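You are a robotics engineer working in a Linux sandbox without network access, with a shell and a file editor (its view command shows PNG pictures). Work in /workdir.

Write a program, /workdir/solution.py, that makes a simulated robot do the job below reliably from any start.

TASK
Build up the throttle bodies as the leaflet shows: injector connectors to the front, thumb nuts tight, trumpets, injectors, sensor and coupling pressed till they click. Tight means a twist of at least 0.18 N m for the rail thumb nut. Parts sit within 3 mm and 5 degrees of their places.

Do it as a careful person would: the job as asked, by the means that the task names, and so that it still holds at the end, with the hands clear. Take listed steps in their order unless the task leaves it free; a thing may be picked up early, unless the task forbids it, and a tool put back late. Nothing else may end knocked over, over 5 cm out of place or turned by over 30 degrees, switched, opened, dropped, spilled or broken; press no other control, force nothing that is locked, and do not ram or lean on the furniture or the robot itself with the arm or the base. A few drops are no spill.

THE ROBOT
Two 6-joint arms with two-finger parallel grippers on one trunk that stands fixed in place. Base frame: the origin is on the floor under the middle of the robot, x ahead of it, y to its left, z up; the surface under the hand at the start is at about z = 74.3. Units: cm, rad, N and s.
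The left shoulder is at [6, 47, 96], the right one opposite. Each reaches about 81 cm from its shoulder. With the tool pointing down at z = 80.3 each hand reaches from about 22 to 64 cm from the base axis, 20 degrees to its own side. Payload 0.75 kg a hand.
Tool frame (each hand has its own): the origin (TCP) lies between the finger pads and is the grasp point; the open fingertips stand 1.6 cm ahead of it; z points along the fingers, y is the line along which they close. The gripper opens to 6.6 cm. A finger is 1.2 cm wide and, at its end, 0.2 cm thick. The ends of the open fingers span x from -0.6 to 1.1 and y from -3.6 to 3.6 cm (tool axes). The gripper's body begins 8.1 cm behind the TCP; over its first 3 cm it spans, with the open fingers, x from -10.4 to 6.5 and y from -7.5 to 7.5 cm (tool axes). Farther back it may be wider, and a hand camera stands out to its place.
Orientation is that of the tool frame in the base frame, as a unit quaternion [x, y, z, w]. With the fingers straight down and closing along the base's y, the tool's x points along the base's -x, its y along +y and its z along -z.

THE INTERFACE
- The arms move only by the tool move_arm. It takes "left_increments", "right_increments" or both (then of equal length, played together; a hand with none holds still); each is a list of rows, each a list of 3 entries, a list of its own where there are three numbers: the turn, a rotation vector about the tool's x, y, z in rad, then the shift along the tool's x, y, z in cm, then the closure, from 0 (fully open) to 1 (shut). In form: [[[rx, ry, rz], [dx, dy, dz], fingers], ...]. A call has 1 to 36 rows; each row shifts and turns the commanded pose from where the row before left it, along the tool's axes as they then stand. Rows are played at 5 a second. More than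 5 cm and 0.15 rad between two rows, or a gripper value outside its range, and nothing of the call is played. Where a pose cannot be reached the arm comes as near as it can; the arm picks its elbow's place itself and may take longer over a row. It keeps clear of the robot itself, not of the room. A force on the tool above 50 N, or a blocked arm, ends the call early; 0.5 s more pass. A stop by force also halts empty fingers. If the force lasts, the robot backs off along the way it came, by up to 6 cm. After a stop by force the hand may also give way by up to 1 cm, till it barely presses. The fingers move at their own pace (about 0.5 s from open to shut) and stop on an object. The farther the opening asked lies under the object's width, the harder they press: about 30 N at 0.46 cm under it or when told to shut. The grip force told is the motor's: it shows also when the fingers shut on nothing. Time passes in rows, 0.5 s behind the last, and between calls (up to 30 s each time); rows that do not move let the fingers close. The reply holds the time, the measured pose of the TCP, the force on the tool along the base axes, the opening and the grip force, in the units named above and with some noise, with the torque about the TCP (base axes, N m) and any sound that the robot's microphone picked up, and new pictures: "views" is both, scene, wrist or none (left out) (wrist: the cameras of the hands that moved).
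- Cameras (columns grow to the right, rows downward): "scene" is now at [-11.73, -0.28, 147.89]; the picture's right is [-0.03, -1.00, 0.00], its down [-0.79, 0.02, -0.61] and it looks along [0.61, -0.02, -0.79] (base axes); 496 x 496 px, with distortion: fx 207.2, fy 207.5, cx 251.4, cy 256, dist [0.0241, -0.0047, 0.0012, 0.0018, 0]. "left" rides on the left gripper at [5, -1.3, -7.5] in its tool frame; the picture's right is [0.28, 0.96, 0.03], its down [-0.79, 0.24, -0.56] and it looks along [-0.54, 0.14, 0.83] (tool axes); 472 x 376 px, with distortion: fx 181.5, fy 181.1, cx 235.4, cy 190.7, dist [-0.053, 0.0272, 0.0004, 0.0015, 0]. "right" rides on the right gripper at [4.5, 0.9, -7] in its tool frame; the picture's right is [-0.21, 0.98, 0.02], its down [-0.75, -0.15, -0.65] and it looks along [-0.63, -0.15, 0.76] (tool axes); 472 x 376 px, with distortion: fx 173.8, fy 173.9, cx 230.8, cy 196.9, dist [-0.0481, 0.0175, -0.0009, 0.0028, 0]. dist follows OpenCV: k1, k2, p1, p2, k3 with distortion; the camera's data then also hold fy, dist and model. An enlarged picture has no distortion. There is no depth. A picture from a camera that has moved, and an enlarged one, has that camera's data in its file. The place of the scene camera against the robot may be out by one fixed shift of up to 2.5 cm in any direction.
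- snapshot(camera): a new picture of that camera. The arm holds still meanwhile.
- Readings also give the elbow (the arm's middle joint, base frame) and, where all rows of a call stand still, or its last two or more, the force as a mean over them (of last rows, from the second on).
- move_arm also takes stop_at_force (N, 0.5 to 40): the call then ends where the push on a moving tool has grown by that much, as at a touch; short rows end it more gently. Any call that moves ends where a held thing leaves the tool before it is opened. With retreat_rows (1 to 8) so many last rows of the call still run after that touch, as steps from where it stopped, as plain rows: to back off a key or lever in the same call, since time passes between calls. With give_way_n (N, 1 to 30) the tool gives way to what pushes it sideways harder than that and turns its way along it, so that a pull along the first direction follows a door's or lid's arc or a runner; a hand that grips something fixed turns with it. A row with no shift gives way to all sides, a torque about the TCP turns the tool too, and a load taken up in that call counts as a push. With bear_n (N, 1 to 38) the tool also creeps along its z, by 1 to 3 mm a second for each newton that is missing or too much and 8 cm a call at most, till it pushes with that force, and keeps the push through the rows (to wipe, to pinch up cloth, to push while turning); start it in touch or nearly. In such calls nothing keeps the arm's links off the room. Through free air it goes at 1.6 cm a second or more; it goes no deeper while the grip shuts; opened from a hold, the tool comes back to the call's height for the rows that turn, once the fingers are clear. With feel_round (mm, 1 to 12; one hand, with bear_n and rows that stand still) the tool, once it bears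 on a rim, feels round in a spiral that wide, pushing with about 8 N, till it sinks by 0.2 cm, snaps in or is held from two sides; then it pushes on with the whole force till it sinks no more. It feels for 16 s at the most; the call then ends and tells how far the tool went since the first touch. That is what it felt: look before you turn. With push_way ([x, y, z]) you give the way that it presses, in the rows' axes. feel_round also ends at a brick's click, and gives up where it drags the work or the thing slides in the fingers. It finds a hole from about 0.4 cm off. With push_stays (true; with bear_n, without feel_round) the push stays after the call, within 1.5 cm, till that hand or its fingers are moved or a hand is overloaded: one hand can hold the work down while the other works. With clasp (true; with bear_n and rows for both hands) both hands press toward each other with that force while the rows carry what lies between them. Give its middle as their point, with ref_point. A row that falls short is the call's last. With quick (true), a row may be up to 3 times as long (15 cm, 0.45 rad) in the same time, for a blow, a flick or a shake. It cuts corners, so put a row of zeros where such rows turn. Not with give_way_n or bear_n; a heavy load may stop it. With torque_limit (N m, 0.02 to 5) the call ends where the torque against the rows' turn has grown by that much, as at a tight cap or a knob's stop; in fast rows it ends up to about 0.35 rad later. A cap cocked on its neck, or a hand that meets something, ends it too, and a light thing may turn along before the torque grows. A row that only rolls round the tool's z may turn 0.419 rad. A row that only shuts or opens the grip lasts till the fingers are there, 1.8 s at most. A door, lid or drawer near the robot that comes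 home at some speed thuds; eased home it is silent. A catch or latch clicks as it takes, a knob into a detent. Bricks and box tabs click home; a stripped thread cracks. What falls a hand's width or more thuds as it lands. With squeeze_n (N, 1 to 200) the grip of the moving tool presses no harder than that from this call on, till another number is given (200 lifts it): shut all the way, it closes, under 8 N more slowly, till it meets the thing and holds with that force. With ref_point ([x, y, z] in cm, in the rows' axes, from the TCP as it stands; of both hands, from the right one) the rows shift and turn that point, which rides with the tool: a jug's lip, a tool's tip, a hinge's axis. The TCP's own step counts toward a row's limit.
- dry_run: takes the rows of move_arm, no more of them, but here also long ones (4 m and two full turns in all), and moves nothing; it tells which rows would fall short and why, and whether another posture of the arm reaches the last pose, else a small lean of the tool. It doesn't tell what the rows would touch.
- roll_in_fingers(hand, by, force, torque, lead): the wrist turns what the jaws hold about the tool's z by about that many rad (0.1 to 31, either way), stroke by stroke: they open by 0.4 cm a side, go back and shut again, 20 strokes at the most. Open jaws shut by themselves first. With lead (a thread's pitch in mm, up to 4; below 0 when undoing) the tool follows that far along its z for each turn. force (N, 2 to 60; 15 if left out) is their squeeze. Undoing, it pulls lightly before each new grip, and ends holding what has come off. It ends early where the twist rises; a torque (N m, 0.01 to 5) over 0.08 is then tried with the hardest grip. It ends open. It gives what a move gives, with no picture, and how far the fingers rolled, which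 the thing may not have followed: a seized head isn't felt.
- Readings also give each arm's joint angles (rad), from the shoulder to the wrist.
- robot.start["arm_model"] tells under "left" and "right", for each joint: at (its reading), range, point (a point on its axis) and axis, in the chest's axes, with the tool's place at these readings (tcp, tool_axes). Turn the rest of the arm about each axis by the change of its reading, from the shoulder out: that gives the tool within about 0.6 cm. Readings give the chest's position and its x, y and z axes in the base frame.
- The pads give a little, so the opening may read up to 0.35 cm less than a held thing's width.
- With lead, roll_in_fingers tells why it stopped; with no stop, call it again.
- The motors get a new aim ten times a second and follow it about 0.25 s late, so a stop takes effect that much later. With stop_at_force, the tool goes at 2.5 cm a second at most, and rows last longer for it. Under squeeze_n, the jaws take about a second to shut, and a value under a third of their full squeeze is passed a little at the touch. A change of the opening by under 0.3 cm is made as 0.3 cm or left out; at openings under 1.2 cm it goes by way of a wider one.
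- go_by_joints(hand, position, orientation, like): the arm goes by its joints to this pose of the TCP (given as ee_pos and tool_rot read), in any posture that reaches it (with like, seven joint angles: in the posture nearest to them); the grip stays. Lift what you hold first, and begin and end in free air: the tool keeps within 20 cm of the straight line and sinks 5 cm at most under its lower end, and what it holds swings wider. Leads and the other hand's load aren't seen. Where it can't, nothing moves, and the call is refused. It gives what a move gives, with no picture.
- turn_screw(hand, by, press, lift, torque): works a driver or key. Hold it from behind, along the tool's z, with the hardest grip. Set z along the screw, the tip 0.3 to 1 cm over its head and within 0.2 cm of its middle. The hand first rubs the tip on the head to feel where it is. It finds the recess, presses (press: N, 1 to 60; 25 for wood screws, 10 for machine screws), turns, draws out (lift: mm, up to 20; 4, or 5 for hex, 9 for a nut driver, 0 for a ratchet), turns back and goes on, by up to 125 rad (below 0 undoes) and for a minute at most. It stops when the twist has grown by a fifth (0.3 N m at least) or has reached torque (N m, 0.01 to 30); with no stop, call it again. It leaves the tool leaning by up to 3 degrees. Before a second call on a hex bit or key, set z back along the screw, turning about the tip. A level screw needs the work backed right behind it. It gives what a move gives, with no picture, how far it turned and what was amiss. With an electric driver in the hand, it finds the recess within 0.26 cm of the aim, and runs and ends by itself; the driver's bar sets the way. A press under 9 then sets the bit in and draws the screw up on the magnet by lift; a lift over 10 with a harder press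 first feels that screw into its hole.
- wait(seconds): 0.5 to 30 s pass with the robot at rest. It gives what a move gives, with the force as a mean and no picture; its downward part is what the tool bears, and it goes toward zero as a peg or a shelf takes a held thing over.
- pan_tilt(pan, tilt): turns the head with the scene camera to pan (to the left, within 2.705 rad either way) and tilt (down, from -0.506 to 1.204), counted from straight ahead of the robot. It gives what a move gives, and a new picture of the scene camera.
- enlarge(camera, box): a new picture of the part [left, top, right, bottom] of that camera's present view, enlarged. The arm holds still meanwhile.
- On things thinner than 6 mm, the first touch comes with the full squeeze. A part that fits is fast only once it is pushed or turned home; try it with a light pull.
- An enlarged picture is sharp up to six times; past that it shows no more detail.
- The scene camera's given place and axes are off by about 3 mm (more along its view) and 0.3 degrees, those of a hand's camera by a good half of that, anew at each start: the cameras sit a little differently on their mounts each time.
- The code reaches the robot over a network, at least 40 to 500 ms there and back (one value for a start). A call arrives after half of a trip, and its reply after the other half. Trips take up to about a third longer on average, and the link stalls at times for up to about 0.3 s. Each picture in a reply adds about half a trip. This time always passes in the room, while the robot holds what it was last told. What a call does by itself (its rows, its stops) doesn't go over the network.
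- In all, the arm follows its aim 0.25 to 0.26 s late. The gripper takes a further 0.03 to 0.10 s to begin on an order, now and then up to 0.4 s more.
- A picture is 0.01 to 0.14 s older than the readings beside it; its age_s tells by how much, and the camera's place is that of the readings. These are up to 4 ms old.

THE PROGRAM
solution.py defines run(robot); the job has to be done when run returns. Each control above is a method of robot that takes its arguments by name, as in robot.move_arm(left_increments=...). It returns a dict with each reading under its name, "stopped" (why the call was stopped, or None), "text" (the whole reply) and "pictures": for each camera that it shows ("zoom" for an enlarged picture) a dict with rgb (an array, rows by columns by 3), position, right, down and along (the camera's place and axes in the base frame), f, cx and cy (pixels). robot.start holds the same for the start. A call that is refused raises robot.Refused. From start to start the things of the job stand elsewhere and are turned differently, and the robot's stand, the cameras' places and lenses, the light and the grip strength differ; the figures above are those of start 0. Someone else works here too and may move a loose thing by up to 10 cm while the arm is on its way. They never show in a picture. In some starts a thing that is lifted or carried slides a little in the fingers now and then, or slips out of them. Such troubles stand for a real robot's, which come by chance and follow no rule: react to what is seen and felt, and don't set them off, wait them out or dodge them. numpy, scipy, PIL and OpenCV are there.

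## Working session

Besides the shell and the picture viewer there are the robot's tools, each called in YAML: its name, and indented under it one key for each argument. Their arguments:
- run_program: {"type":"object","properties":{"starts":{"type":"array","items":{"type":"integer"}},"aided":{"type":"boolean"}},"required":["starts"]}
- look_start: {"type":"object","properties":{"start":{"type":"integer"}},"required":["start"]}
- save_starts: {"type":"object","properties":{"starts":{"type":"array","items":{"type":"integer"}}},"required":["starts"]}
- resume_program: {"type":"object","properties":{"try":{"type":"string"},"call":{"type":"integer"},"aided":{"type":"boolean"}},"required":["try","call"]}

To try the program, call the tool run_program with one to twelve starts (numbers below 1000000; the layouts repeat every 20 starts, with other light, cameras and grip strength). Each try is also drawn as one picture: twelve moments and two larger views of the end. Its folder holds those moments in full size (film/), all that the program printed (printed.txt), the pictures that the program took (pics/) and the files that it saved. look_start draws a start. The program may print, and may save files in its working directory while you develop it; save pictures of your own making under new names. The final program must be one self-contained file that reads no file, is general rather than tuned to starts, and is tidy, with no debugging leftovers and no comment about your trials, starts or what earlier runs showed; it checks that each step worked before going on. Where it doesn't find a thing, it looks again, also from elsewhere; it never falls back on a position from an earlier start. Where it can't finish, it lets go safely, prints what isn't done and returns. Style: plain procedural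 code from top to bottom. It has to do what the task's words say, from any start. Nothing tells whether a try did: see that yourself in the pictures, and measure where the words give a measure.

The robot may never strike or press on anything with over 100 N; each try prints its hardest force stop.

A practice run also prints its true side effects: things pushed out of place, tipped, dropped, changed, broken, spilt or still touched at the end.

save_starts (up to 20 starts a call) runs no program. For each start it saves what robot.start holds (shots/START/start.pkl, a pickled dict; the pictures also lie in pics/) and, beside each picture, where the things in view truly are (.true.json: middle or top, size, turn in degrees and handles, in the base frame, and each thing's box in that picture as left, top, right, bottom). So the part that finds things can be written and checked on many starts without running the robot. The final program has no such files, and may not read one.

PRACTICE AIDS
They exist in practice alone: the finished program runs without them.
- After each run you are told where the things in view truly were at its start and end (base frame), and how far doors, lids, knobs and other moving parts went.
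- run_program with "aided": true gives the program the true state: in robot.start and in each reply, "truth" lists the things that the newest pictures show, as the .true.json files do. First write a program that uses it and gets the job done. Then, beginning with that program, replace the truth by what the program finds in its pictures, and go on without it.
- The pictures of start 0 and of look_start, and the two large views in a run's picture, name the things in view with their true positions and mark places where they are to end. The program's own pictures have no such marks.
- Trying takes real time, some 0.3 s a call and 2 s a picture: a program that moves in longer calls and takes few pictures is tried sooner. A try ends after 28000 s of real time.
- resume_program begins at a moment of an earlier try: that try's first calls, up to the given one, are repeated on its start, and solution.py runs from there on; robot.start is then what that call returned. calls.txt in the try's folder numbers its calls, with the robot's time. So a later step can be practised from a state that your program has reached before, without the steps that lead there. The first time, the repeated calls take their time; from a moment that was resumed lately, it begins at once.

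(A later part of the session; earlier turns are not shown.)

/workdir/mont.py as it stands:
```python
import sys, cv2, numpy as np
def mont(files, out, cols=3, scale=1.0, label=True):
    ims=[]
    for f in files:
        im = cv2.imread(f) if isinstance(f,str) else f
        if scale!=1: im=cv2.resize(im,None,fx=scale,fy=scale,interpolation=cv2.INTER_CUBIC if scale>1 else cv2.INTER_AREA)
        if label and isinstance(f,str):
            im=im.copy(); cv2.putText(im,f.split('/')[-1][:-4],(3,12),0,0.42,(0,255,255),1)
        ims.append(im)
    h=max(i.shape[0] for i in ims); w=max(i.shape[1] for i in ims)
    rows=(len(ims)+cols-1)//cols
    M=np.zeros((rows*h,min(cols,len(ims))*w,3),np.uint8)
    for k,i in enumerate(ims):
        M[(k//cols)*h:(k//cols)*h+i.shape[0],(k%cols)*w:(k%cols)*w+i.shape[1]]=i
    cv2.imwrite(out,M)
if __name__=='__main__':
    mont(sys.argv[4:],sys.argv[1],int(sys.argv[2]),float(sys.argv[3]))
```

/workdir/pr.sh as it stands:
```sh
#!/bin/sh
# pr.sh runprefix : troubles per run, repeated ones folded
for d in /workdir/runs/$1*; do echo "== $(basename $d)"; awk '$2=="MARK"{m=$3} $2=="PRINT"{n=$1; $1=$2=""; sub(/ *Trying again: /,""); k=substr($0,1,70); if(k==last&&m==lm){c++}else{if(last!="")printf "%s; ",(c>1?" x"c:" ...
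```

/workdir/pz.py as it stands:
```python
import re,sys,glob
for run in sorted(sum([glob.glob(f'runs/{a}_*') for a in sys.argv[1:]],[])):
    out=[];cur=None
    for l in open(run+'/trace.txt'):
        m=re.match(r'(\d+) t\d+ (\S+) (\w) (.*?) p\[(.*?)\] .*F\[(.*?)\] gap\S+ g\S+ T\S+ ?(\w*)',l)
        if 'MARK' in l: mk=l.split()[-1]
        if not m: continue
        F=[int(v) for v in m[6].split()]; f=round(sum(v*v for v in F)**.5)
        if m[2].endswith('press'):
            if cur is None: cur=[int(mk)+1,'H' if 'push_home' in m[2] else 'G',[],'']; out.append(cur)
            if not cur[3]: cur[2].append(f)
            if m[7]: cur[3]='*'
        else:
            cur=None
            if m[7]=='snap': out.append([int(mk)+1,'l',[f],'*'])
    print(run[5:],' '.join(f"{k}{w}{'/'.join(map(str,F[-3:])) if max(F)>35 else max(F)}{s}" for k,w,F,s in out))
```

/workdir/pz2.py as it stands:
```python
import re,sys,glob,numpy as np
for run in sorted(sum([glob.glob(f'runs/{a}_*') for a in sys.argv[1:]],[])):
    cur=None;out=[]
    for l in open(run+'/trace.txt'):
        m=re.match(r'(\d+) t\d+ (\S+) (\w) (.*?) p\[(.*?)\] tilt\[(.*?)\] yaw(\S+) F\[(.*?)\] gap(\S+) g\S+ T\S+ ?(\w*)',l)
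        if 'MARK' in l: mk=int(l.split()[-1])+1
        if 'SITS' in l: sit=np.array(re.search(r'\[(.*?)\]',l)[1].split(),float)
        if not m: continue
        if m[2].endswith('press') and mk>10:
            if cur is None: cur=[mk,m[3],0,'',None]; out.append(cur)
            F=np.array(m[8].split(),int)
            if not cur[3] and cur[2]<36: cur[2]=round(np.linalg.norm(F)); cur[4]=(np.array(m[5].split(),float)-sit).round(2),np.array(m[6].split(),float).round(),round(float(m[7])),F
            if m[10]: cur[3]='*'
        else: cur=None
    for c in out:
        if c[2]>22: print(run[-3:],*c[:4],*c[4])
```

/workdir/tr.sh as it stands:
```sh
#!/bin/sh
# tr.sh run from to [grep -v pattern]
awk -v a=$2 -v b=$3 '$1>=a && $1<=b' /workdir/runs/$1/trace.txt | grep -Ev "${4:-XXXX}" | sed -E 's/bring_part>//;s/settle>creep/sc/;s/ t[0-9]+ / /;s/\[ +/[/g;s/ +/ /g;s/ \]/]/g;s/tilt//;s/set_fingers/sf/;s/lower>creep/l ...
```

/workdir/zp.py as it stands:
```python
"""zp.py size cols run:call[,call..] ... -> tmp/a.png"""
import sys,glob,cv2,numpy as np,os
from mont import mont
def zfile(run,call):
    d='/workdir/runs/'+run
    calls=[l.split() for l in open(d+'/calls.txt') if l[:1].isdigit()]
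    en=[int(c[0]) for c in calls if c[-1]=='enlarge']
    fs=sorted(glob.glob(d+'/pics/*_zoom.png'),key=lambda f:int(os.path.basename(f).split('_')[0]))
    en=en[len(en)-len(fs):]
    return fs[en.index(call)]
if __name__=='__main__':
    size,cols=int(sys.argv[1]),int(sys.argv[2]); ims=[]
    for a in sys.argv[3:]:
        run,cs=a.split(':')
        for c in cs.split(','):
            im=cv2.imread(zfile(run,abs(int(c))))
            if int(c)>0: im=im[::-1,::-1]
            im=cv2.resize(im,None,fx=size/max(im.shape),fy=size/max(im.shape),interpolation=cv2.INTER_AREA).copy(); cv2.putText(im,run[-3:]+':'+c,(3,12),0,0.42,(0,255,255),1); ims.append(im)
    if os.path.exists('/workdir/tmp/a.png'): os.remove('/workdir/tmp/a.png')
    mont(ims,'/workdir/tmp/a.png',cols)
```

run_program:
  starts: [273,274,286,277,276,285,262,291]

```text
start 273: the program ran to its end; ended at 894 s after 508 calls; force stops 0; side effects: none; picture: runs/058_start273/film.png
truly, at the start (base frame, cm): trumpet seal ring middle [28.7, -21.1, 73.8]; trumpet seal ring middle [34.3, -13.5, 73.8]; trumpet seal ring middle [40.2, -62.4, 73.8]; fuel rail middle [65.2, -9.4, 74.9], turned 45.0 degrees; short intake trumpet middle [61.0, -55.6, 75.3], turned 97.0 degrees; green injector middle [59.1, 17.8, 76.5], turned -97.0 degrees; long intake trumpet middle [53.9, -38.8, 76.3], turned 78.0 degrees; green injector middle [58.5, 13.4, 76.5], turned -97.0 degrees; short intake trumpet middle [55.2, -50.0, 75.3], turned 87.0 degrees; green injector middle [58.0, 9.0, 76.5], turned -97.0 degrees; air pressure sensor middle [60.1, 22.1, 76.0], turned -97.0 degrees; fuel coupling middle [32.5, 1.2, 75.0], turned 72.0 degrees; rail thumb nut middle [41.7, 14.3, 74.2], turned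 160.0 degrees; rail thumb nut middle [50.8, 26.4, 74.2], turned 88.0 degrees; throttle body bank middle [48.8, -12.4, 78.3], turned -100.0 degrees
truly, at the end (base frame, cm): trumpet seal ring middle [33.8, 2.0, 79.5]; trumpet seal ring middle [33.6, -5.0, 79.5]; trumpet seal ring middle [33.4, -12.0, 79.5]; fuel rail middle [65.2, -9.4, 74.9], turned 45.0 degrees; short intake trumpet middle [33.7, 1.9, 81.8], turned 160.0 degrees; green injector middle [59.1, 17.8, 76.5], turned -97.0 degrees; long intake trumpet middle [33.6, -5.1, 82.8], turned 107.0 degrees; green injector middle [58.5, 13.4, 76.5], turned -97.0 degrees; short intake trumpet middle [33.4, -12.2, 81.8], turned 172.0 degrees; green injector middle [58.0, 9.0, 76.5], turned -97.0 degrees; air pressure sensor middle [60.1, 22.1, 76.0], turned -97.0 degrees; fuel coupling middle [28.9, 16.0, 75.0], turned 132.0 degrees; rail thumb nut middle [41.7, 14.3, 74.2], turned 160.0 degrees; rail thumb nut middle [50.8, 26.4, 74.2], turned 88.0 degrees

start 274: the program ran to its end; ended at 1033 s after 569 calls; force stops 0; side effects: none; picture: runs/058_start274/film.png
truly, at the start (base frame, cm): trumpet seal ring middle [34.0, -19.8, 74.0]; trumpet seal ring middle [62.2, -51.9, 74.0]; trumpet seal ring middle [73.7, -43.1, 74.0]; fuel rail middle [54.3, 26.8, 75.2], turned -90.0 degrees; short intake trumpet middle [52.5, -53.2, 75.6], turned 90.0 degrees; green injector middle [62.9, 22.9, 76.8], turned -89.0 degrees; long intake trumpet middle [62.2, -43.7, 76.7], turned -17.0 degrees; green injector middle [62.9, 18.2, 76.8], turned -89.0 degrees; short intake trumpet middle [56.3, -34.1, 75.6], turned 106.0 degrees; green injector middle [63.0, 13.5, 76.8], turned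 -89.0 degrees; air pressure sensor middle [63.4, 27.6, 76.3], turned -89.0 degrees; fuel coupling middle [42.0, 4.2, 75.3], turned 91.0 degrees; rail thumb nut middle [38.0, 15.9, 74.3], turned 53.0 degrees; rail thumb nut middle [38.5, 22.7, 74.3], turned 81.0 degrees; throttle body bank middle [57.3, -10.5, 78.7], turned -100.0 degrees
truly, at the end (base frame, cm): trumpet seal ring middle [33.3, 2.5, 80.0]; trumpet seal ring middle [33.3, -4.9, 80.0]; trumpet seal ring middle [33.3, -12.5, 80.0]; fuel rail middle [54.3, 26.8, 75.2], turned -90.0 degrees; short intake trumpet middle [33.4, 2.4, 82.5], turned -174.0 degrees; green injector middle [62.9, 22.9, 76.8], turned -89.0 degrees; long intake trumpet middle [33.3, -5.1, 83.5], turned 12.0 degrees; green injector middle [62.9, 18.2, 76.8], turned -89.0 degrees; short intake trumpet middle [33.1, -12.5, 82.5], turned 166.0 degrees; green injector middle [63.0, 13.5, 76.8], turned -89.0 degrees; air pressure sensor middle [63.4, 27.6, 76.3], turned -89.0 degrees; fuel coupling middle [32.3, 19.5, 75.3], turned 91.0 degrees; rail thumb nut middle [38.0, 15.9, 74.3], turned 53.0 degrees; rail thumb nut middle [38.5, 22.7, 74.3], turned 81.0 degrees

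start 286: the program ran to its end; ended at 959 s after 533 calls; force stops 0; side effects: none; picture: runs/058_start286/film.png
truly, at the start (base frame, cm): trumpet seal ring middle [31.0, -11.4, 75.3]; trumpet seal ring middle [54.8, -44.9, 75.3]; trumpet seal ring middle [57.2, -34.7, 75.3]; fuel rail middle [52.5, 9.9, 76.5], turned -83.0 degrees; short intake trumpet middle [52.7, -65.7, 76.8], turned 135.0 degrees; green injector middle [58.9, 10.6, 78.0], turned -96.0 degrees; long intake trumpet middle [45.2, -44.8, 77.8], turned 78.0 degrees; green injector middle [58.4, 6.2, 78.0], turned -96.0 degrees; short intake trumpet middle [52.7, -56.3, 76.8], turned 89.0 degrees; green injector middle [57.9, 1.8, 78.0], turned -96.0 degrees; air pressure sensor middle [59.9, 14.9, 77.5], turned -96.0 degrees; fuel coupling middle [32.2, -4.7, 75.8], turned -91.0 degrees; rail thumb nut middle [47.1, 9.4, 75.7], turned 78.0 degrees; rail thumb nut middle [43.7, 18.8, 75.7], turned 79.0 degrees; throttle body bank middle [48.2, -20.5, 79.8], turned -96.0 degrees
truly, at the end (base frame, cm): trumpet seal ring middle [33.3, -11.7, 81.0]; trumpet seal ring middle [33.4, -4.9, 81.0]; fuel rail middle [52.5, 9.9, 76.5], turned -83.0 degrees; short intake trumpet middle [33.3, 2.2, 83.3], turned -123.0 degrees; green injector middle [58.9, 10.6, 78.0], turned -96.0 degrees; long intake trumpet middle [33.2, -4.8, 84.3], turned 134.0 degrees; short intake trumpet middle [33.2, -11.8, 83.3], turned 178.0 degrees; green injector middle [57.9, 1.8, 78.0], turned -96.0 degrees; air pressure sensor middle [59.9, 14.9, 77.5], turned -96.0 degrees; fuel coupling middle [40.0, -39.3, 76.6], turned 153.0 degrees; rail thumb nut middle [47.1, 9.4, 75.7], turned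 78.0 degrees; rail thumb nut middle [43.7, 18.8, 75.7], turned 79.0 degrees

start 277: the program ran to its end; ended at 866 s after 473 calls; force stops 0; side effects: none; picture: runs/058_start277/film.png
truly, at the start (base frame, cm): trumpet seal ring middle [40.7, -26.9, 74.4]; trumpet seal ring middle [66.3, -11.2, 74.4]; trumpet seal ring middle [67.1, -21.3, 74.4]; fuel rail middle [52.1, 30.8, 75.7], turned 100.0 degrees; short intake trumpet middle [69.4, -46.8, 76.1], turned -37.0 degrees; green injector middle [58.0, 29.5, 77.3], turned -85.0 degrees; long intake trumpet middle [58.6, -22.7, 77.1], turned -49.0 degrees; green injector middle [58.4, 24.8, 77.3], turned -85.0 degrees; short intake trumpet middle [59.4, -34.6, 76.1], turned 111.0 degrees; green injector middle [58.8, 20.2, 77.3], turned -85.0 degrees; air pressure sensor middle [58.2, 34.2, 76.7], turned -85.0 degrees; fuel coupling middle [38.9, 10.0, 75.8], turned 79.0 degrees; rail thumb nut middle [35.6, 22.7, 74.8], turned 74.0 degrees; rail thumb nut middle [47.7, 21.0, 74.8], turned 82.0 degrees; throttle body bank middle [54.2, -4.5, 79.2], turned -116.0 degrees
truly, at the end (base frame, cm): trumpet seal ring middle [34.4, 2.9, 80.5]; trumpet seal ring middle [34.0, -11.9, 80.5]; trumpet seal ring middle [34.0, -4.5, 80.5]; fuel rail middle [52.1, 30.8, 75.7], turned 100.0 degrees; short intake trumpet middle [33.9, -12.0, 82.9], turned 20.0 degrees; green injector middle [58.0, 29.5, 77.3], turned -85.0 degrees; long intake trumpet middle [34.1, -4.6, 83.9], turned 10.0 degrees; green injector middle [58.4, 24.8, 77.3], turned -85.0 degrees; short intake trumpet middle [34.4, 2.8, 82.9], turned 170.0 degrees; green injector middle [58.8, 20.2, 77.3], turned -85.0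 degrees; air pressure sensor middle [58.2, 34.2, 76.7], turned -85.0 degrees; fuel coupling middle [32.1, 18.6, 75.8], turned 78.0 degrees; rail thumb nut middle [35.6, 22.7, 74.8], turned 74.0 degrees; rail thumb nut middle [47.7, 21.0, 74.8], turned 82.0 degrees

start 276: the program ran to its end; ended at 1020 s after 542 calls; force stops 0; side effects: none; picture: runs/058_start276/film.png
truly, at the start (base frame, cm): trumpet seal ring middle [37.6, -25.0, 74.7]; trumpet seal ring middle [70.0, -24.6, 74.7]; trumpet seal ring middle [45.0, -19.9, 74.7]; fuel rail middle [41.1, 10.5, 75.9], turned -62.0 degrees; short intake trumpet middle [67.4, -14.7, 76.3], turned -75.0 degrees; green injector middle [64.4, 38.0, 77.6], turned -91.0 degrees; long intake trumpet middle [58.4, -32.4, 77.4], turned 117.0 degrees; green injector middle [64.3, 33.4, 77.6], turned -91.0 degrees; short intake trumpet middle [57.3, -22.1, 76.3], turned 120.0 degrees; green injector middle [64.3, 28.8, 77.6], turned -91.0 degrees; air pressure sensor middle [65.0, 42.6, 77.0], turned -91.0 degrees; fuel coupling middle [59.8, 28.9, 76.0], turned 120.0 degrees; rail thumb nut middle [56.6, 24.3, 75.1], turned 95.0 degrees; rail thumb nut middle [48.3, 33.0, 75.1], turned -132.0 degrees; throttle body bank middle [57.7, 5.4, 79.4], turned -60.0 degrees
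truly, at the end (base frame, cm): trumpet seal ring middle [33.6, -3.8, 80.7]; trumpet seal ring middle [34.0, -14.3, 78.7]; trumpet seal ring middle [33.3, 3.6, 80.7]; fuel rail middle [47.9, 40.4, 75.9], turned -29.0 degrees; short intake trumpet middle [45.2, -23.7, 76.3], turned -105.0 degrees; green injector middle [64.4, 38.0, 77.6], turned -91.0 degrees; long intake trumpet middle [58.4, -32.4, 77.4], turned 117.0 degrees; green injector middle [64.3, 33.4, 77.6], turned -91.0 degrees; short intake trumpet middle [49.0, -15.7, 76.3], turned 151.0 degrees; green injector middle [64.3, 28.8, 77.6], turned -91.0 degrees; air pressure sensor middle [65.0, 42.6, 77.0], turned -91.0 degrees; fuel coupling middle [59.8, 28.9, 76.0], turned 120.0 degrees; rail thumb nut middle [56.6, 24.3, 75.1], turned 95.0 degrees; rail thumb nut middle [48.3, 33.0, 75.1], turned -132.0 degrees
FAILED 10

start 285: the program ran to its end; ended at 838 s after 436 calls; force stops 0; side effects: none; picture: runs/058_start285/film.png
truly, at the start (base frame, cm): trumpet seal ring middle [61.6, -19.0, 75.1]; trumpet seal ring middle [64.2, -34.8, 75.1]; trumpet seal ring middle [26.6, -36.1, 75.1]; fuel rail middle [29.7, 32.7, 76.3], turned -99.0 degrees; short intake trumpet middle [51.1, -48.5, 76.6], turned 68.0 degrees; green injector middle [56.0, 28.0, 77.9], turned -90.0 degrees; long intake trumpet middle [53.7, -29.4, 77.7], turned 101.0 degrees; green injector middle [56.0, 23.4, 77.9], turned -90.0 degrees; short intake trumpet middle [56.7, -38.5, 76.6], turned 77.0 degrees; green injector middle [56.0, 18.9, 77.9], turned -90.0 degrees; air pressure sensor middle [56.5, 32.6, 77.3], turned -90.0 degrees; fuel coupling middle [34.1, 12.2, 76.4], turned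 98.0 degrees; rail thumb nut middle [48.7, 27.9, 75.4], turned 77.0 degrees; rail thumb nut middle [38.3, 24.7, 75.4], turned 91.0 degrees; throttle body bank middle [48.7, -5.1, 79.7], turned -126.0 degrees
truly, at the end (base frame, cm): trumpet seal ring middle [33.2, -12.6, 81.0]; trumpet seal ring middle [33.5, 2.1, 81.0]; trumpet seal ring middle [33.5, -5.2, 81.0]; fuel rail middle [29.7, 32.7, 76.3], turned -99.0 degrees; short intake trumpet middle [33.6, 2.1, 83.3], turned 133.0 degrees; green injector middle [56.0, 28.0, 77.9], turned -90.0 degrees; long intake trumpet middle [33.4, -5.2, 84.4], turned 130.0 degrees; green injector middle [56.0, 23.4, 77.9], turned -90.0 degrees; short intake trumpet middle [33.2, -12.4, 83.3], turned 136.0 degrees; green injector middle [56.0, 18.9, 77.9], turned -90.0 degrees; air pressure sensor middle [56.5, 32.6, 77.3], turned -90.0 degrees; fuel coupling middle [35.7, 18.9, 76.4], turned 99.0 degrees; rail thumb nut middle [48.7, 27.9, 75.4], turned 77.0 degrees; rail thumb nut middle [38.3, 24.7, 75.4], turned 91.0 degrees

start 262: the program ran to its end; ended at 759 s after 427 calls; force stops 0; side effects: none; picture: runs/058_start262/film.png
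truly, at the start (base frame, cm): trumpet seal ring middle [50.6, -39.7, 75.2]; trumpet seal ring middle [37.6, -14.5, 75.2]; trumpet seal ring middle [31.5, -35.1, 75.2]; fuel rail middle [54.5, 43.5, 76.4], turned -10.0 degrees; short intake trumpet middle [60.5, -14.4, 76.8], turned -10.0 degrees; green injector middle [58.9, 30.5, 78.1], turned -95.0 degrees; long intake trumpet middle [44.5, -47.0, 77.9], turned 97.0 degrees; green injector middle [58.4, 25.8, 78.1], turned -95.0 degrees; short intake trumpet middle [49.5, -25.2, 76.8], turned 92.0 degrees; green injector middle [58.0, 21.2, 78.1], turned -95.0 degrees; air pressure sensor middle [59.8, 35.1, 77.5], turned -95.0 degrees; fuel coupling middle [32.7, 16.3, 75.8], turned -39.0 degrees; rail thumb nut middle [32.6, 20.9, 75.6], turned 93.0 degrees; rail thumb nut middle [35.2, 38.0, 75.6], turned -89.0 degrees; throttle body bank middle [48.7, -0.3, 79.9], turned -89.0 degrees
truly, at the end (base frame, cm): trumpet seal ring middle [33.0, -4.2, 81.2]; trumpet seal ring middle [32.8, 3.2, 81.2]; trumpet seal ring middle [33.1, -11.5, 81.2]; fuel rail middle [54.5, 43.5, 76.4], turned -10.0 degrees; short intake trumpet middle [33.0, -11.6, 83.6], turned 22.0 degrees; green injector middle [58.9, 30.5, 78.1], turned -95.0 degrees; long intake trumpet middle [32.9, -4.3, 84.7], turned 168.0 degrees; green injector middle [58.4, 25.8, 78.1], turned -95.0 degrees; short intake trumpet middle [32.8, 3.1, 83.6], turned 127.0 degrees; green injector middle [58.0, 21.2, 78.1], turned -95.0 degrees; air pressure sensor middle [59.8, 35.1, 77.5], turned -95.0 degrees; fuel coupling middle [32.7, 16.3, 75.8], turned -39.0 degrees; rail thumb nut middle [32.6, 20.9, 75.6], turned 93.0 degrees; rail thumb nut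 middle [35.2, 38.0, 75.6], turned -89.0 degrees

start 291: the program ran to its end; ended at 1030 s after 563 calls; force stops 0; side effects: none; picture: runs/058_start291/film.png
truly, at the start (base frame, cm): trumpet seal ring middle [40.4, -21.1, 73.6]; trumpet seal ring middle [64.4, -48.4, 73.6]; trumpet seal ring middle [70.4, -25.7, 73.6]; fuel rail middle [38.5, 16.6, 74.8], turned -73.0 degrees; short intake trumpet middle [45.1, -54.7, 75.2], turned 51.0 degrees; green injector middle [58.9, 26.0, 76.4], turned -90.0 degrees; long intake trumpet middle [61.1, -29.0, 76.2], turned -48.0 degrees; green injector middle [58.8, 21.6, 76.4], turned -90.0 degrees; short intake trumpet middle [54.8, -43.0, 75.2], turned 100.0 degrees; green injector middle [58.8, 17.2, 76.4], turned -90.0 degrees; air pressure sensor middle [59.4, 30.5, 75.8], turned -90.0 degrees; fuel coupling middle [44.2, 15.3, 74.9], turned 95.0 degrees; rail thumb nut middle [53.9, 23.4, 74.0], turned 108.0 degrees; rail thumb nut middle [50.5, 29.2, 74.0], turned 52.0 degrees; throttle body bank middle [52.1, -6.3, 78.1], turned -91.0 degrees
truly, at the end (base frame, cm): trumpet seal ring middle [33.2, 2.8, 79.4]; trumpet seal ring middle [33.2, -4.4, 79.4]; trumpet seal ring middle [33.2, -11.3, 79.4]; fuel rail middle [35.2, 21.2, 74.8], turned 0.0 degrees; short intake trumpet middle [33.2, -11.3, 81.7], turned 141.0 degrees; green injector middle [58.9, 26.0, 76.4], turned -90.0 degrees; long intake trumpet middle [33.2, -4.3, 82.7], turned -19.0 degrees; green injector middle [58.8, 21.6, 76.4], turned -90.0 degrees; short intake trumpet middle [33.3, 2.7, 81.7], turned 161.0 degrees; green injector middle [58.8, 17.2, 76.4], turned -90.0 degrees; air pressure sensor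 middle [59.4, 30.5, 75.8], turned -90.0 degrees; fuel coupling middle [44.2, 15.3, 74.9], turned 95.0 degrees; rail thumb nut middle [53.9, 23.4, 74.0], turned 108.0 degrees; rail thumb nut middle [50.5, 29.2, 74.0], turned 52.0 degrees
```

```bash
cd /workdir; python3 pz.py 058 | cut -c1-330; ./pr.sh 058 700; a=$(grep "MARK 9" runs/058_start276/trace.txt | head -1| cut -d' ' -f1); ./tr.sh 058_start276 $((a+14)) $((a+62)) 'bank_in|EVENT' | sed 's/yaw[-0-9.]* //' | cut -c1-120 | head -60
```

```text
058_start262 11G13* 12G13 12H20* 13G19 13H32*
058_start273 11H27* 12H32* 13H30*
058_start274 11H37/44/13 11H35/42/14 11H27* 12H27* 13H33*
058_start276 
058_start277 11G35* 12G26* 13G26*
058_start285 11G23* 12G25* 13G14*
058_start286 11H35/38/10 11H34/39/12 11H33/37/12 11H34* 12H19* 13H30*
058_start291 11G28* 12G23/26/36* 13G21*
== 058_start262
== 058_start273
== 058_start274
== 058_start276
[9]341 the ring is not on its neck; [9]386 no hand gets hold of the ring; [9]398 the ring does not lie as it did; [9]458 no ring is to be found; [9]466 the ring does not lie as it did x6
== 058_start277
[10]340 the short trumpet does not lie as it did
== 058_start285
[9]269 the bank is not where it was
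== 058_start286
== 058_start291
[9]357 the ring is not in the fingers as it should be x2
246 SEE see_load r short trumpet [0.04 0.03 -0.15 -0.1 0.27 0.02] q 0.91
247 set_aside>put_down>travel r short trumpet p[19.92 11.89 2.5] [0.1 0.1] F[1 1 2] gap5.29 g33.2 T-0.16 
248 put_down>sc r short trumpet p[19.96 11.74 0.88] [0.2 0.5] F[2 2 2] gap5.29 g33.5 T-0.12 
249 put_down>lo r short trumpet p[20.08 11.77 0.47] [-0.5 0.4] F[1 0 2] gap5.29 g33.7 T0.03 
250 put_down>lo r short trumpet p[20.06 11.74 0.14] [-0.2 0.2] F[-1 0 3] gap5.29 g32.3 T-0.05 
251 put_down>lo r short trumpet p[20.07 11.83 0.14] [-0.4 0.3] F[-5 -2 10] gap5.29 g32.9 T-0.22 
252 put_down>draw_off>relax r short trumpet p[20.01 11.82 0.13] [-0.3 0.6] F[0 2 0] gap5.29 g33.2 T-0.03 
253 put_down>draw_off>sf r - p[20.14 12.34 3.09] [11. 36.2] F[0 0 -1] gap6.58 g0.1 T0.03 
254 put_down>draw_off>creep r - p[19.62 11.15 6.17] [11.7 34.8] F[4 2 -5] gap6.58 g0.0 T0.15 
256 survey>park>travel r - p[55.94 4.38 25.88] [-0.2 0.3] F[1 -1 5] gap6.58 g0.1 T0.02 
260 pick>grip>travel r - p[19.16 24.58 7.82] [-1.9 8.] F[3 2 2] gap6.58 g0.1 T-0.04 
261 SEE see_loose r short trumpet [-0.73 0.11 0.34 -0.4 0.77 -0.69] q 0.76
262 grip>sc r - p[19.06 23.78 5.63] [-0.5 5.8] F[-3 -3 2] gap6.58 g0.0 T0.02 
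263 grip>sc r - p[18.93 23.8 4.69] [-0.8 5.7] F[-9 -4 1] gap6.58 g0.1 T0.0 
264 grip>sc r - p[18.79 24.22 4.72] [-1.7 6.5] F[-4 -1 2] gap6.58 g0.0 T-0.02 
265 grip>sc r - p[18.81 24.29 3.34] [-1.4 6.6] F[1 1 3] gap6.58 g0.1 T-0.03 
266 grip>sc r - p[19.06 24.28 2.94] [-0.9 6.4] F[1 0 2] gap6.58 g0.1 T-0.01 
267 grip>sc r - p[18.98 24.21 2.93] [-0.7 6.4] F[-2 -2 2] gap6.58 g0.1 T0.0 
268 pick>grip>sf r - p[18.91 24.19 2.94] [-0.7 6.5] F[-4 -2 2] gap5.1 g32.9 T-0.02 
269 set_aside>pick>creep r short trumpet p[18.96 23.8 2.46] [-0.5 0.9] F[3 2 -5] gap5.1 g34.0 T0.04 
270 SEE see_load r short trumpet [0.05 -0.03 -0.12 -0.38 0.09 0.4] q 0.79
271 set_aside>put_down>travel r short trumpet p[12.05 16.18 2.53] [0.6 -0.4] F[2 1 2] gap5.1 g32.9 T0.01 
272 put_down>sc r short trumpet p[12.21 15.97 0.75] [-0.1 0.2] F[0 -1 2] gap5.1 g33.3 T0.03 
273 put_down>lo r short trumpet p[12.22 15.97 0.35] [-0.2 0.2] F[-2 -1 2] gap5.1 g32.8 T-0.03 
274 put_down>lo r short trumpet p[12.22 15.93 0.26] [-0.3 0.4] F[-5 -4 6] gap5.1 g33.2 T-0.05 
275 put_down>lo r short trumpet p[12.1 16.11 0.22] [0.2 0.1] F[-10 -7 9] gap5.1 g32.9 T0.02 
276 put_down>draw_off>relax r short trumpet p[12.06 16.13 0.24] [0.3 0.1] F[0 0 -1] gap5.1 g32.9 T0.01 
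277 put_down>draw_off>sf r - p[12. 16.21 2.96] [-5.4 5.5] F[-1 0 -1] gap6.61 g0.0 T0.03 
278 put_down>draw_off>creep r - p[12.22 16.03 6.29] [-5. 5.5] F[1 1 -4] gap6.61 g0.0 T-0.01 
280 survey>park>travel r - p[56.05 4.32 25.94] [-0. 0.2] F[1 -1 4] gap6.61 g0.0 T-0.02 
284 tow>grip>travel r - p[21.65 35.75 5.41] [2.5 27.8] F[4 2 3] gap4.51 g0.1 T-0.03 
285 SEE see_loose r ring [-0.48 -0.34 -0.01 -0.48 0.26 -0.05] q 0.92
286 grip>sc r - p[22. 35.7 2.88] [3.1 27.2] F[-7 -2 2] gap0.98 g0.1 T-0.03 
287 grip>sc r - p[22.14 36.64 1.45] [2.4 29.7] F[4 2 3] gap0.98 g0.0 T-0.03 
288 grip>lo r - p[22.23 36.57 0.83] [2.4 29.4] F[-10 -3 4] gap0.98 g0.0 T-0.06 
289 grip>lo r - p[22.16 36.97 0.75] [1.7 30.5] F[-1 0 3] gap0.98 g0.0 T-0.07 
290 grip>lo r - p[22.15 36.96 0.55] [1.7 30.5] F[0 0 3] gap0.98 g0.0 T0.0 
291 grip>lo r - p[22.27 36.83 0.23] [2. 30.2] F[4 1 2] gap0.98 g0.1 T-0.03 
292 grip>lo r - p[22.25 36.83 0.13] [2.2 30.3] F[-1 -1 5] gap0.98 g0.0 T-0.03 
293 grip>lo r - p[22.22 36.85 0.13] [2.1 30.4] F[-5 -1 9] gap0.92 g0.1 T0.0 
294 tow>grip>relax r - p[22.2 36.96 0.38] [2.1 30.5] F[-6 -3 0] gap0.98 g0.0 T0.03 
```

```bash
cd /workdir && ./tr.sh 058_start276 303 342 'bank_in|EVENT' | sed 's/yaw[-0-9.]* //' | cut -c1-120 | head -60; python3 pz2.py 058 | grep "^274\|^286\|^273"; ls runs/058_start276/v03[0-4]*; rm -f tmp/a.png; ls runs/058_start276/pics | awk -F_ '$1>=310 && $1<=345' | grep png
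```

```text
305 pick>grip>travel r - p[20.01 29.78 5.41] [-3.1 13.9] F[4 2 3] gap4.51 g0.0 T0.01 
306 SEE see_loose r ring [-0.17 -0.18 -0.18 0.41 0.46 -0.] q 0.77
307 grip>sc r - p[20.06 29.56 2.77] [-3. 13.] F[-5 -2 2] gap0.81 g0.1 T-0.03 
308 grip>sc r - p[20.16 29.73 2.78] [-3.2 13.3] F[-2 -1 -4] gap0.81 g0.1 T0.01 
309 grip>sc r - p[20.16 30.11 1.03] [-3.9 14.] F[-11 -4 3] gap0.81 g0.1 T-0.03 
310 grip>lo r - p[20.16 30.49 0.74] [-3.5 15.2] F[-6 -3 3] gap0.81 g0.0 T0.01 
311 grip>lo r - p[19.94 30.45 0.58] [-4.3 15.] F[-6 -2 2] gap0.81 g0.2 T0.0 
312 grip>lo r - p[20.06 30.23 0.03] [-4. 14.3] F[-10 -4 2] gap0.81 g0.0 T-0.01 
313 grip>lo r - p[20.02 30.35 0.] [-3.6 14.9] F[-4 -1 7] gap0.81 g0.0 T-0.03 
314 grip>lo r - p[19.98 30.43 0.03] [-3.7 15.1] F[-14 -6 8] gap0.81 g0.6 T-0.01 
315 pick>grip>relax r - p[19.97 30.44 0.09] [-3.7 15.1] F[-10 -5 0] gap0.81 g0.1 T0.04 
316 pick>grip>sf r - p[20.06 30.38 0.08] [-3.5 14.9] F[-4 -2 0] gap4.37 g0.0 T0.02 
317 bring_ring>pick>creep r ring p[20.1 30.4 3.69] [0.1 0.4] F[4 1 -3] gap4.37 g0.0 T0.0 
319 bring_ring>place_ring>travel r ring p[7.17 1.96 9.57] [-11.2 8.9] F[2 2 3] gap4.37 g0.1 T0.01 
320 SEE see_bank r bank [-0.69 0.66 0.21 0.02 0.45 -0.67] q 0.54
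322 place_ring>sc r ring p[7.7 1.82 8.26] [-13.1 9.] F[-1 -2 2] gap4.42 g0.1 T-0.04 
323 place_ring>sc r ring p[7.62 1.7 8.16] [-13.5 9.1] F[-4 -4 1] gap4.42 g0.0 T-0.04 
324 place_ring>sc r ring p[7.6 1.81 8.16] [-13.5 8.4] F[0 -2 1] gap4.42 g0.1 T0.0 
325 sweep_ring>sc r ring p[7.44 1.77 7.89] [-13. 8.7] F[-2 0 2] gap4.42 g0.0 T0.06 
326 sweep_ring>sc r ring p[7.45 1.89 7.74] [-12.8 8.7] F[-1 -1 2] gap4.42 g0.1 T0.0 
327 sweep_ring>sc r ring p[7.51 1.96 7.75] [-12.9 8.5] F[1 2 3] gap4.42 g0.0 T-0.02 
328 sweep_ring>sc r ring p[7.58 1.88 7.73] [-13.1 8.7] F[-2 -2 2] gap4.42 g0.0 T0.0 
329 place_ring>sweep_ring>sf r ring p[7.53 1.83 7.73] [-12.9 8.9] F[0 0 2] gap3.22 g0.1 T0.04 
330 sweep_ring>lo r ring p[7.61 1.75 7.35] [-13. 9.6] F[-1 0 2] gap3.22 g0.0 T-0.03 
331 sweep_ring>lo r ring p[7.69 1.78 7.25] [-13.6 8.8] F[-3 -4 14] gap3.22 g0.7 T0.01 
332 place_ring>sweep_ring>relax r ring p[7.69 1.77 7.24] [-13.8 9.] F[-4 -4 4] gap3.22 g0.5 T0.03 
333 place_ring>sweep_ring>roll r ring p[7.28 2.5 7.27] [0.5 -16.2] F[-4 -4 -1] gap3.22 g0.0 T-0.04 
334 place_ring>sweep_ring>roll r ring p[6.66 2.12 7.29] [15.9 -0.1] F[1 1 -1] gap3.22 g0.0 T-0.01 
335 place_ring>sweep_ring>roll r ring p[7.51 1.85 7.31] [-12. 10.3] F[0 0 0] gap3.22 g0.1 T-0.04 
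336 sweep_ring>draw_off>relax r ring p[7.44 1.89 7.39] [-12. 10.4] F[-4 -5 -3] gap3.22 g0.0 T0.01 
337 sweep_ring>draw_off>sf r - p[7.31 1.97 7.65] [0.4 0.4] F[-2 -2 -1] gap2.21 g0.1 T-0.01 
338 sweep_ring>draw_off>creep r - p[7.43 1.85 10.7] [-0.3 1.4] F[2 1 -4] gap2.21 g0.0 T0.0 
339 check_ring>hover>travel r - p[7.39 1.89 13.25] [-1.8 1.8] F[1 2 3] gap5.52 g0.1 T0.01 
340 SEE see_bank r bank [0.01 0. 0.26 0.21 0.25 0.13] q 0.58
341 PRINT Trying again: the ring is not on its neck
runs/058_start276/v0304.jpg
runs/058_start276/v0306.jpg
runs/058_start276/v0320.jpg
runs/058_start276/v0340.jpg
321_zoom.png
322_zoom.png
323_zoom.png
325_zoom.png
343_zoom.png
344_zoom.png
345_zoom.pngTraceback (most recent call last):
  File "/workdir/pz2.py", line 12, in <module>
    if not cur[3] and cur[2]<36: cur[2]=round(np.linalg.norm(F)); cur[4]=(np.array(m[5].split(),float)-sit).round(2),np.array(m[6].split(),float).round(),round(float(m[7])),F
                                                                                                       ^^^
NameError: name 'sit' is not defined. Did you mean: 'set'?
```

```bash
cd /workdir && sed -i 's/^    cur=None;out=\[\]/    cur=None;out=[];sit=0/' pz2.py; python3 pz2.py 058 | grep "^274\|^286\|^273"; rm -f tmp/a.png; python3 zp.py 400 3 058_start276:321,322,323,325,343,344
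```

```text
273 11 l 27 * [ 0.03 -0.09  3.37] [1. 1.] -149 [-5  8 25]
273 12 r 32 * [0.02 0.05 5.19] [-0.  1.] -32 [-4 -7 31]
273 13 r 30 * [-0.18  0.16  3.14] [-0.  1.] -37 [ 1 -1 30]
274 11 l 37  [ 0.25 -0.18  3.28] [0. 1.] -149 [-2  2 37]
274 11 l 42  [ 0.48 -0.02  3.26] [1. 1.] -149 [ 0 -3 42]
274 11 l 27 * [0.14 0.06 3.35] [0. 1.] -149 [ 1 -1 27]
274 12 r 27 * [-0.11  0.15  5.25] [0. 1.] -32 [-3 -6 26]
274 13 r 33 * [-0.01  0.17  3.57] [-0.  1.] -37 [-2 -2 33]
286 11 l 38  [ 0.6  -0.09  3.07] [1. 2.] -146 [-4 -1 38]
286 11 l 39  [ 0.36 -0.16  3.03] [1. 1.] -148 [-2  1 39]
286 11 l 37  [ 0.33 -0.27  3.05] [0. 0.] -147 [-3 -1 37]
286 11 l 34 * [0.17 0.01 3.09] [1. 0.] -148 [ 3 -4 34]
286 13 r 30 * [-0.05  0.06  3.35] [-0.  1.] -35 [-3 -2 30]Traceback (most recent call last):
  File "/workdir/zp.py", line 16, in <module>
    im=cv2.imread(zfile(run,abs(int(c))))
                  ~~~~~^^^^^^^^^^^^^^^^^
  File "/workdir/zp.py", line 10, in zfile
    return fs[en.index(call)]
              ~~~~~~~~^^^^^^
ValueError: 322 is not in list
```

View /workdir/tmp/a.png

```text
The path /workdir/tmp/a.png does not exist. Please provide a valid path.
```

```bash
cd /workdir && rm -f tmp/a.png; python3 zp.py 400 3 058_start276:318,320,321,340,341
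```

```text
(no output)
```

View /workdir/tmp/a.png

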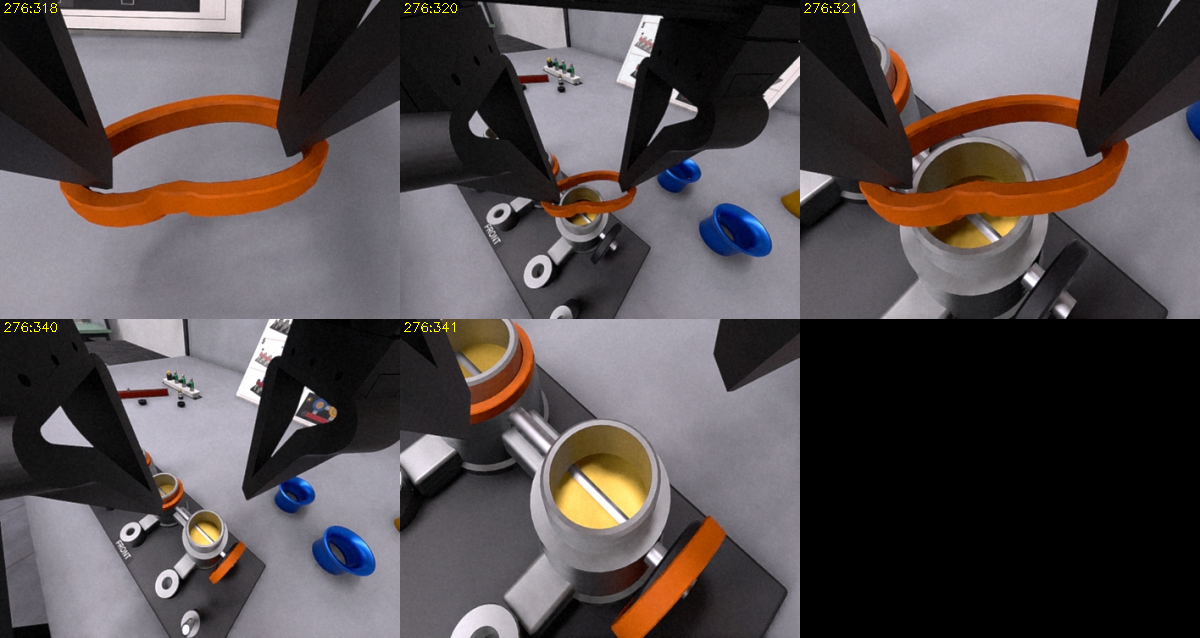

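```bash
cd /workdir && a=$(grep "SITS" runs/058_start286/trace.txt | head -1| cut -d' ' -f1); ./tr.sh 058_start286 $a $((a+62)) 'travel|bank_in|dab|insert|see_|draw_off' | sed 's/push_home>//;s/bear_on_bell>//;s/yaw[-0-9.]* //;s/ g[0-9.]* T[-0-9.]* / /' | cut -c1-100 | head -62
```

```text
346 SEE inspect l short trumpet [0.03 -0. -1.13 0.37 0.91 0.09] q 0.77
346 SITS short trumpet [-6.94 2.05 6.92] [1.4 0.6] -179.8
347 sc l - p[-7.33 1.95 10.59] [-0.7 1.2] F[-5 10 0] gap3.86 
348 sc l - p[-6.69 2.2 11.22] [1.2 1.9] F[4 -7 -2] gap3.86 
349 sc l - p[-6.73 2.12 11.24] [1.1 1.7] F[-3 5 0] gap3.86 
350 sc l - p[-6.84 2.14 11.2] [0.7 2.1] F[-3 6 0] gap3.86 
351 lo l - p[-6.84 1.89 10.86] [0.7 1.3] F[-1 1 2] gap3.86 
352 lo l - p[-6.91 1.87 10.32] [0.1 1.] F[-4 6 1] gap3.86 
353 lo l - p[-6.83 1.96 10.24] [0.5 1.] F[-6 9 3] gap3.86 
354 lo l - p[-6.67 2.08 10.24] [0.5 1.3] F[-7 8 7] gap3.89 
355 press l - p[-6.52 2.16 10.21] [0.9 1.5] F[-5 4 10] gap3.89 
356 press l - p[-6.38 2.06 10.07] [0.9 1.8] F[-6 5 14] gap3.86 
357 press l - p[-6.37 2.05 10.06] [0.9 1.8] F[-6 4 18] gap3.86 
358 press l - p[-6.37 2.03 10.05] [0.9 1.7] F[-5 2 21] gap3.86 
359 press l - p[-6.36 2.02 10.04] [0.9 1.7] F[-5 3 24] gap3.86 
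360 press l - p[-6.33 2.03 10.02] [1. 1.8] F[0 -6 31] gap3.83 
361 press l - p[-6.35 1.98 10.] [1. 1.7] F[-4 1 31] gap3.83 
362 press l - p[-6.34 1.97 10.] [1. 1.7] F[-2 -3 35] gap3.83 
363 press l - p[-6.34 1.96 9.99] [1. 1.6] F[-4 -1 38] gap3.83 
364 press l - p[-6.36 1.98 10.05] [0.9 1.6] F[-2 0 10] gap3.83 
370 SEE inspect l short trumpet [0.11 0.03 -1.32 -0.32 0.36 0.2] q 0.77
370 SITS short trumpet [-6.93 2.13 6.74] [1.1 1.] -179.6
371 sc l - p[-7.27 2.14 10.53] [-0.2 0.9] F[-4 8 0] gap3.83 
372 sc l - p[-6.88 2.27 10.88] [1.1 1.2] F[4 -7 -2] gap3.83 
373 lo l - p[-6.92 2.13 10.36] [0.7 0.6] F[-6 8 -1] gap3.83 
374 lo l - p[-6.85 2.18 10.17] [0.7 0.9] F[-2 4 1] gap3.83 
375 lo l - p[-6.76 2.22 10.05] [0.9 1.1] F[-4 5 2] gap3.83 
376 lo l - p[-6.77 2.16 10.01] [0.8 0.9] F[-3 6 4] gap3.83 
377 lo l - p[-6.76 2.12 9.99] [0.8 0.8] F[-4 5 8] gap3.83 
378 press l - p[-6.62 2.09 9.9] [0.9 0.9] F[-4 6 11] gap3.8 
379 press l - p[-6.6 2.08 9.83] [0.8 0.9] F[-3 3 16] gap3.77 
380 press l - p[-6.59 2.07 9.82] [0.9 0.9] F[0 -2 20] gap3.77 
381 press l - p[-6.57 2.06 9.8] [0.9 0.9] F[-2 3 23] gap3.77 
382 press l - p[-6.55 2.04 9.79] [1. 0.8] F[0 -2 27] gap3.74 
383 press l - p[-6.55 2.04 9.78] [1. 0.8] F[-1 0 30] gap3.74 
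384 press l - p[-6.55 2.03 9.78] [0.8 0.9] F[-1 0 34] gap3.74 
385 press l - p[-6.57 1.97 9.77] [0.7 0.8] F[-2 1 39] gap3.71 
386 press l - p[-6.54 1.99 9.85] [1. 0.6] F[-2 0 12] gap3.71 
392 SEE inspect l short trumpet [0.06 0.01 -1.28 -0.05 -0.03 0.02] q 0.74
392 SITS short trumpet [-6.93 2.1 6.78] [1. 0.9] -179.6
393 sc l - p[-7.2 1.91 10.67] [-0.2 0.3] F[-4 6 0] gap3.83 
394 sc l - p[-6.9 2.07 10.81] [0.9 0.6] F[3 -5 -3] gap3.83 
395 sc l - p[-6.85 2.19 10.86] [1.1 1.] F[1 -1 -3] gap3.83 
396 lo l - p[-6.89 2.32 10.66] [0.8 1.] F[-4 8 -1] gap3.83 
397 lo l - p[-6.75 2.17 10.34] [0.6 1.5] F[-3 7 0] gap3.83 
398 lo l - p[-6.77 2.07 10.18] [0.6 0.8] F[0 1 3] gap3.83 
399 lo l - p[-6.75 2.03 10.06] [0.6 0.6] F[-2 1 4] gap3.83 
400 lo l - p[-6.73 2.08 10.06] [0.7 0.8] F[-2 1 6] gap3.86 
401 press l - p[-6.69 2.02 9.99] [0.6 0.8] F[-6 6 11] gap3.86 
402 press l - p[-6.66 1.99 9.92] [0.7 0.8] F[-2 -1 16] gap3.86 
403 press l - p[-6.67 1.95 9.9] [0.7 0.7] F[-6 5 19] gap3.83 
404 press l - p[-6.65 1.93 9.88] [0.7 0.7] F[-5 4 23] gap3.83 
405 press l - p[-6.63 1.92 9.87] [0.7 0.5] F[-1 -3 27] gap3.83 
406 press l - p[-6.63 1.9 9.86] [0.7 0.5] F[-4 1 29] gap3.8 
407 press l - p[-6.61 1.85 9.85] [0.5 0.6] F[-4 1 33] gap3.8 
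408 press l - p[-6.6 1.83 9.83] [0.5 0.5] F[-3 -1 37] gap3.8 
```

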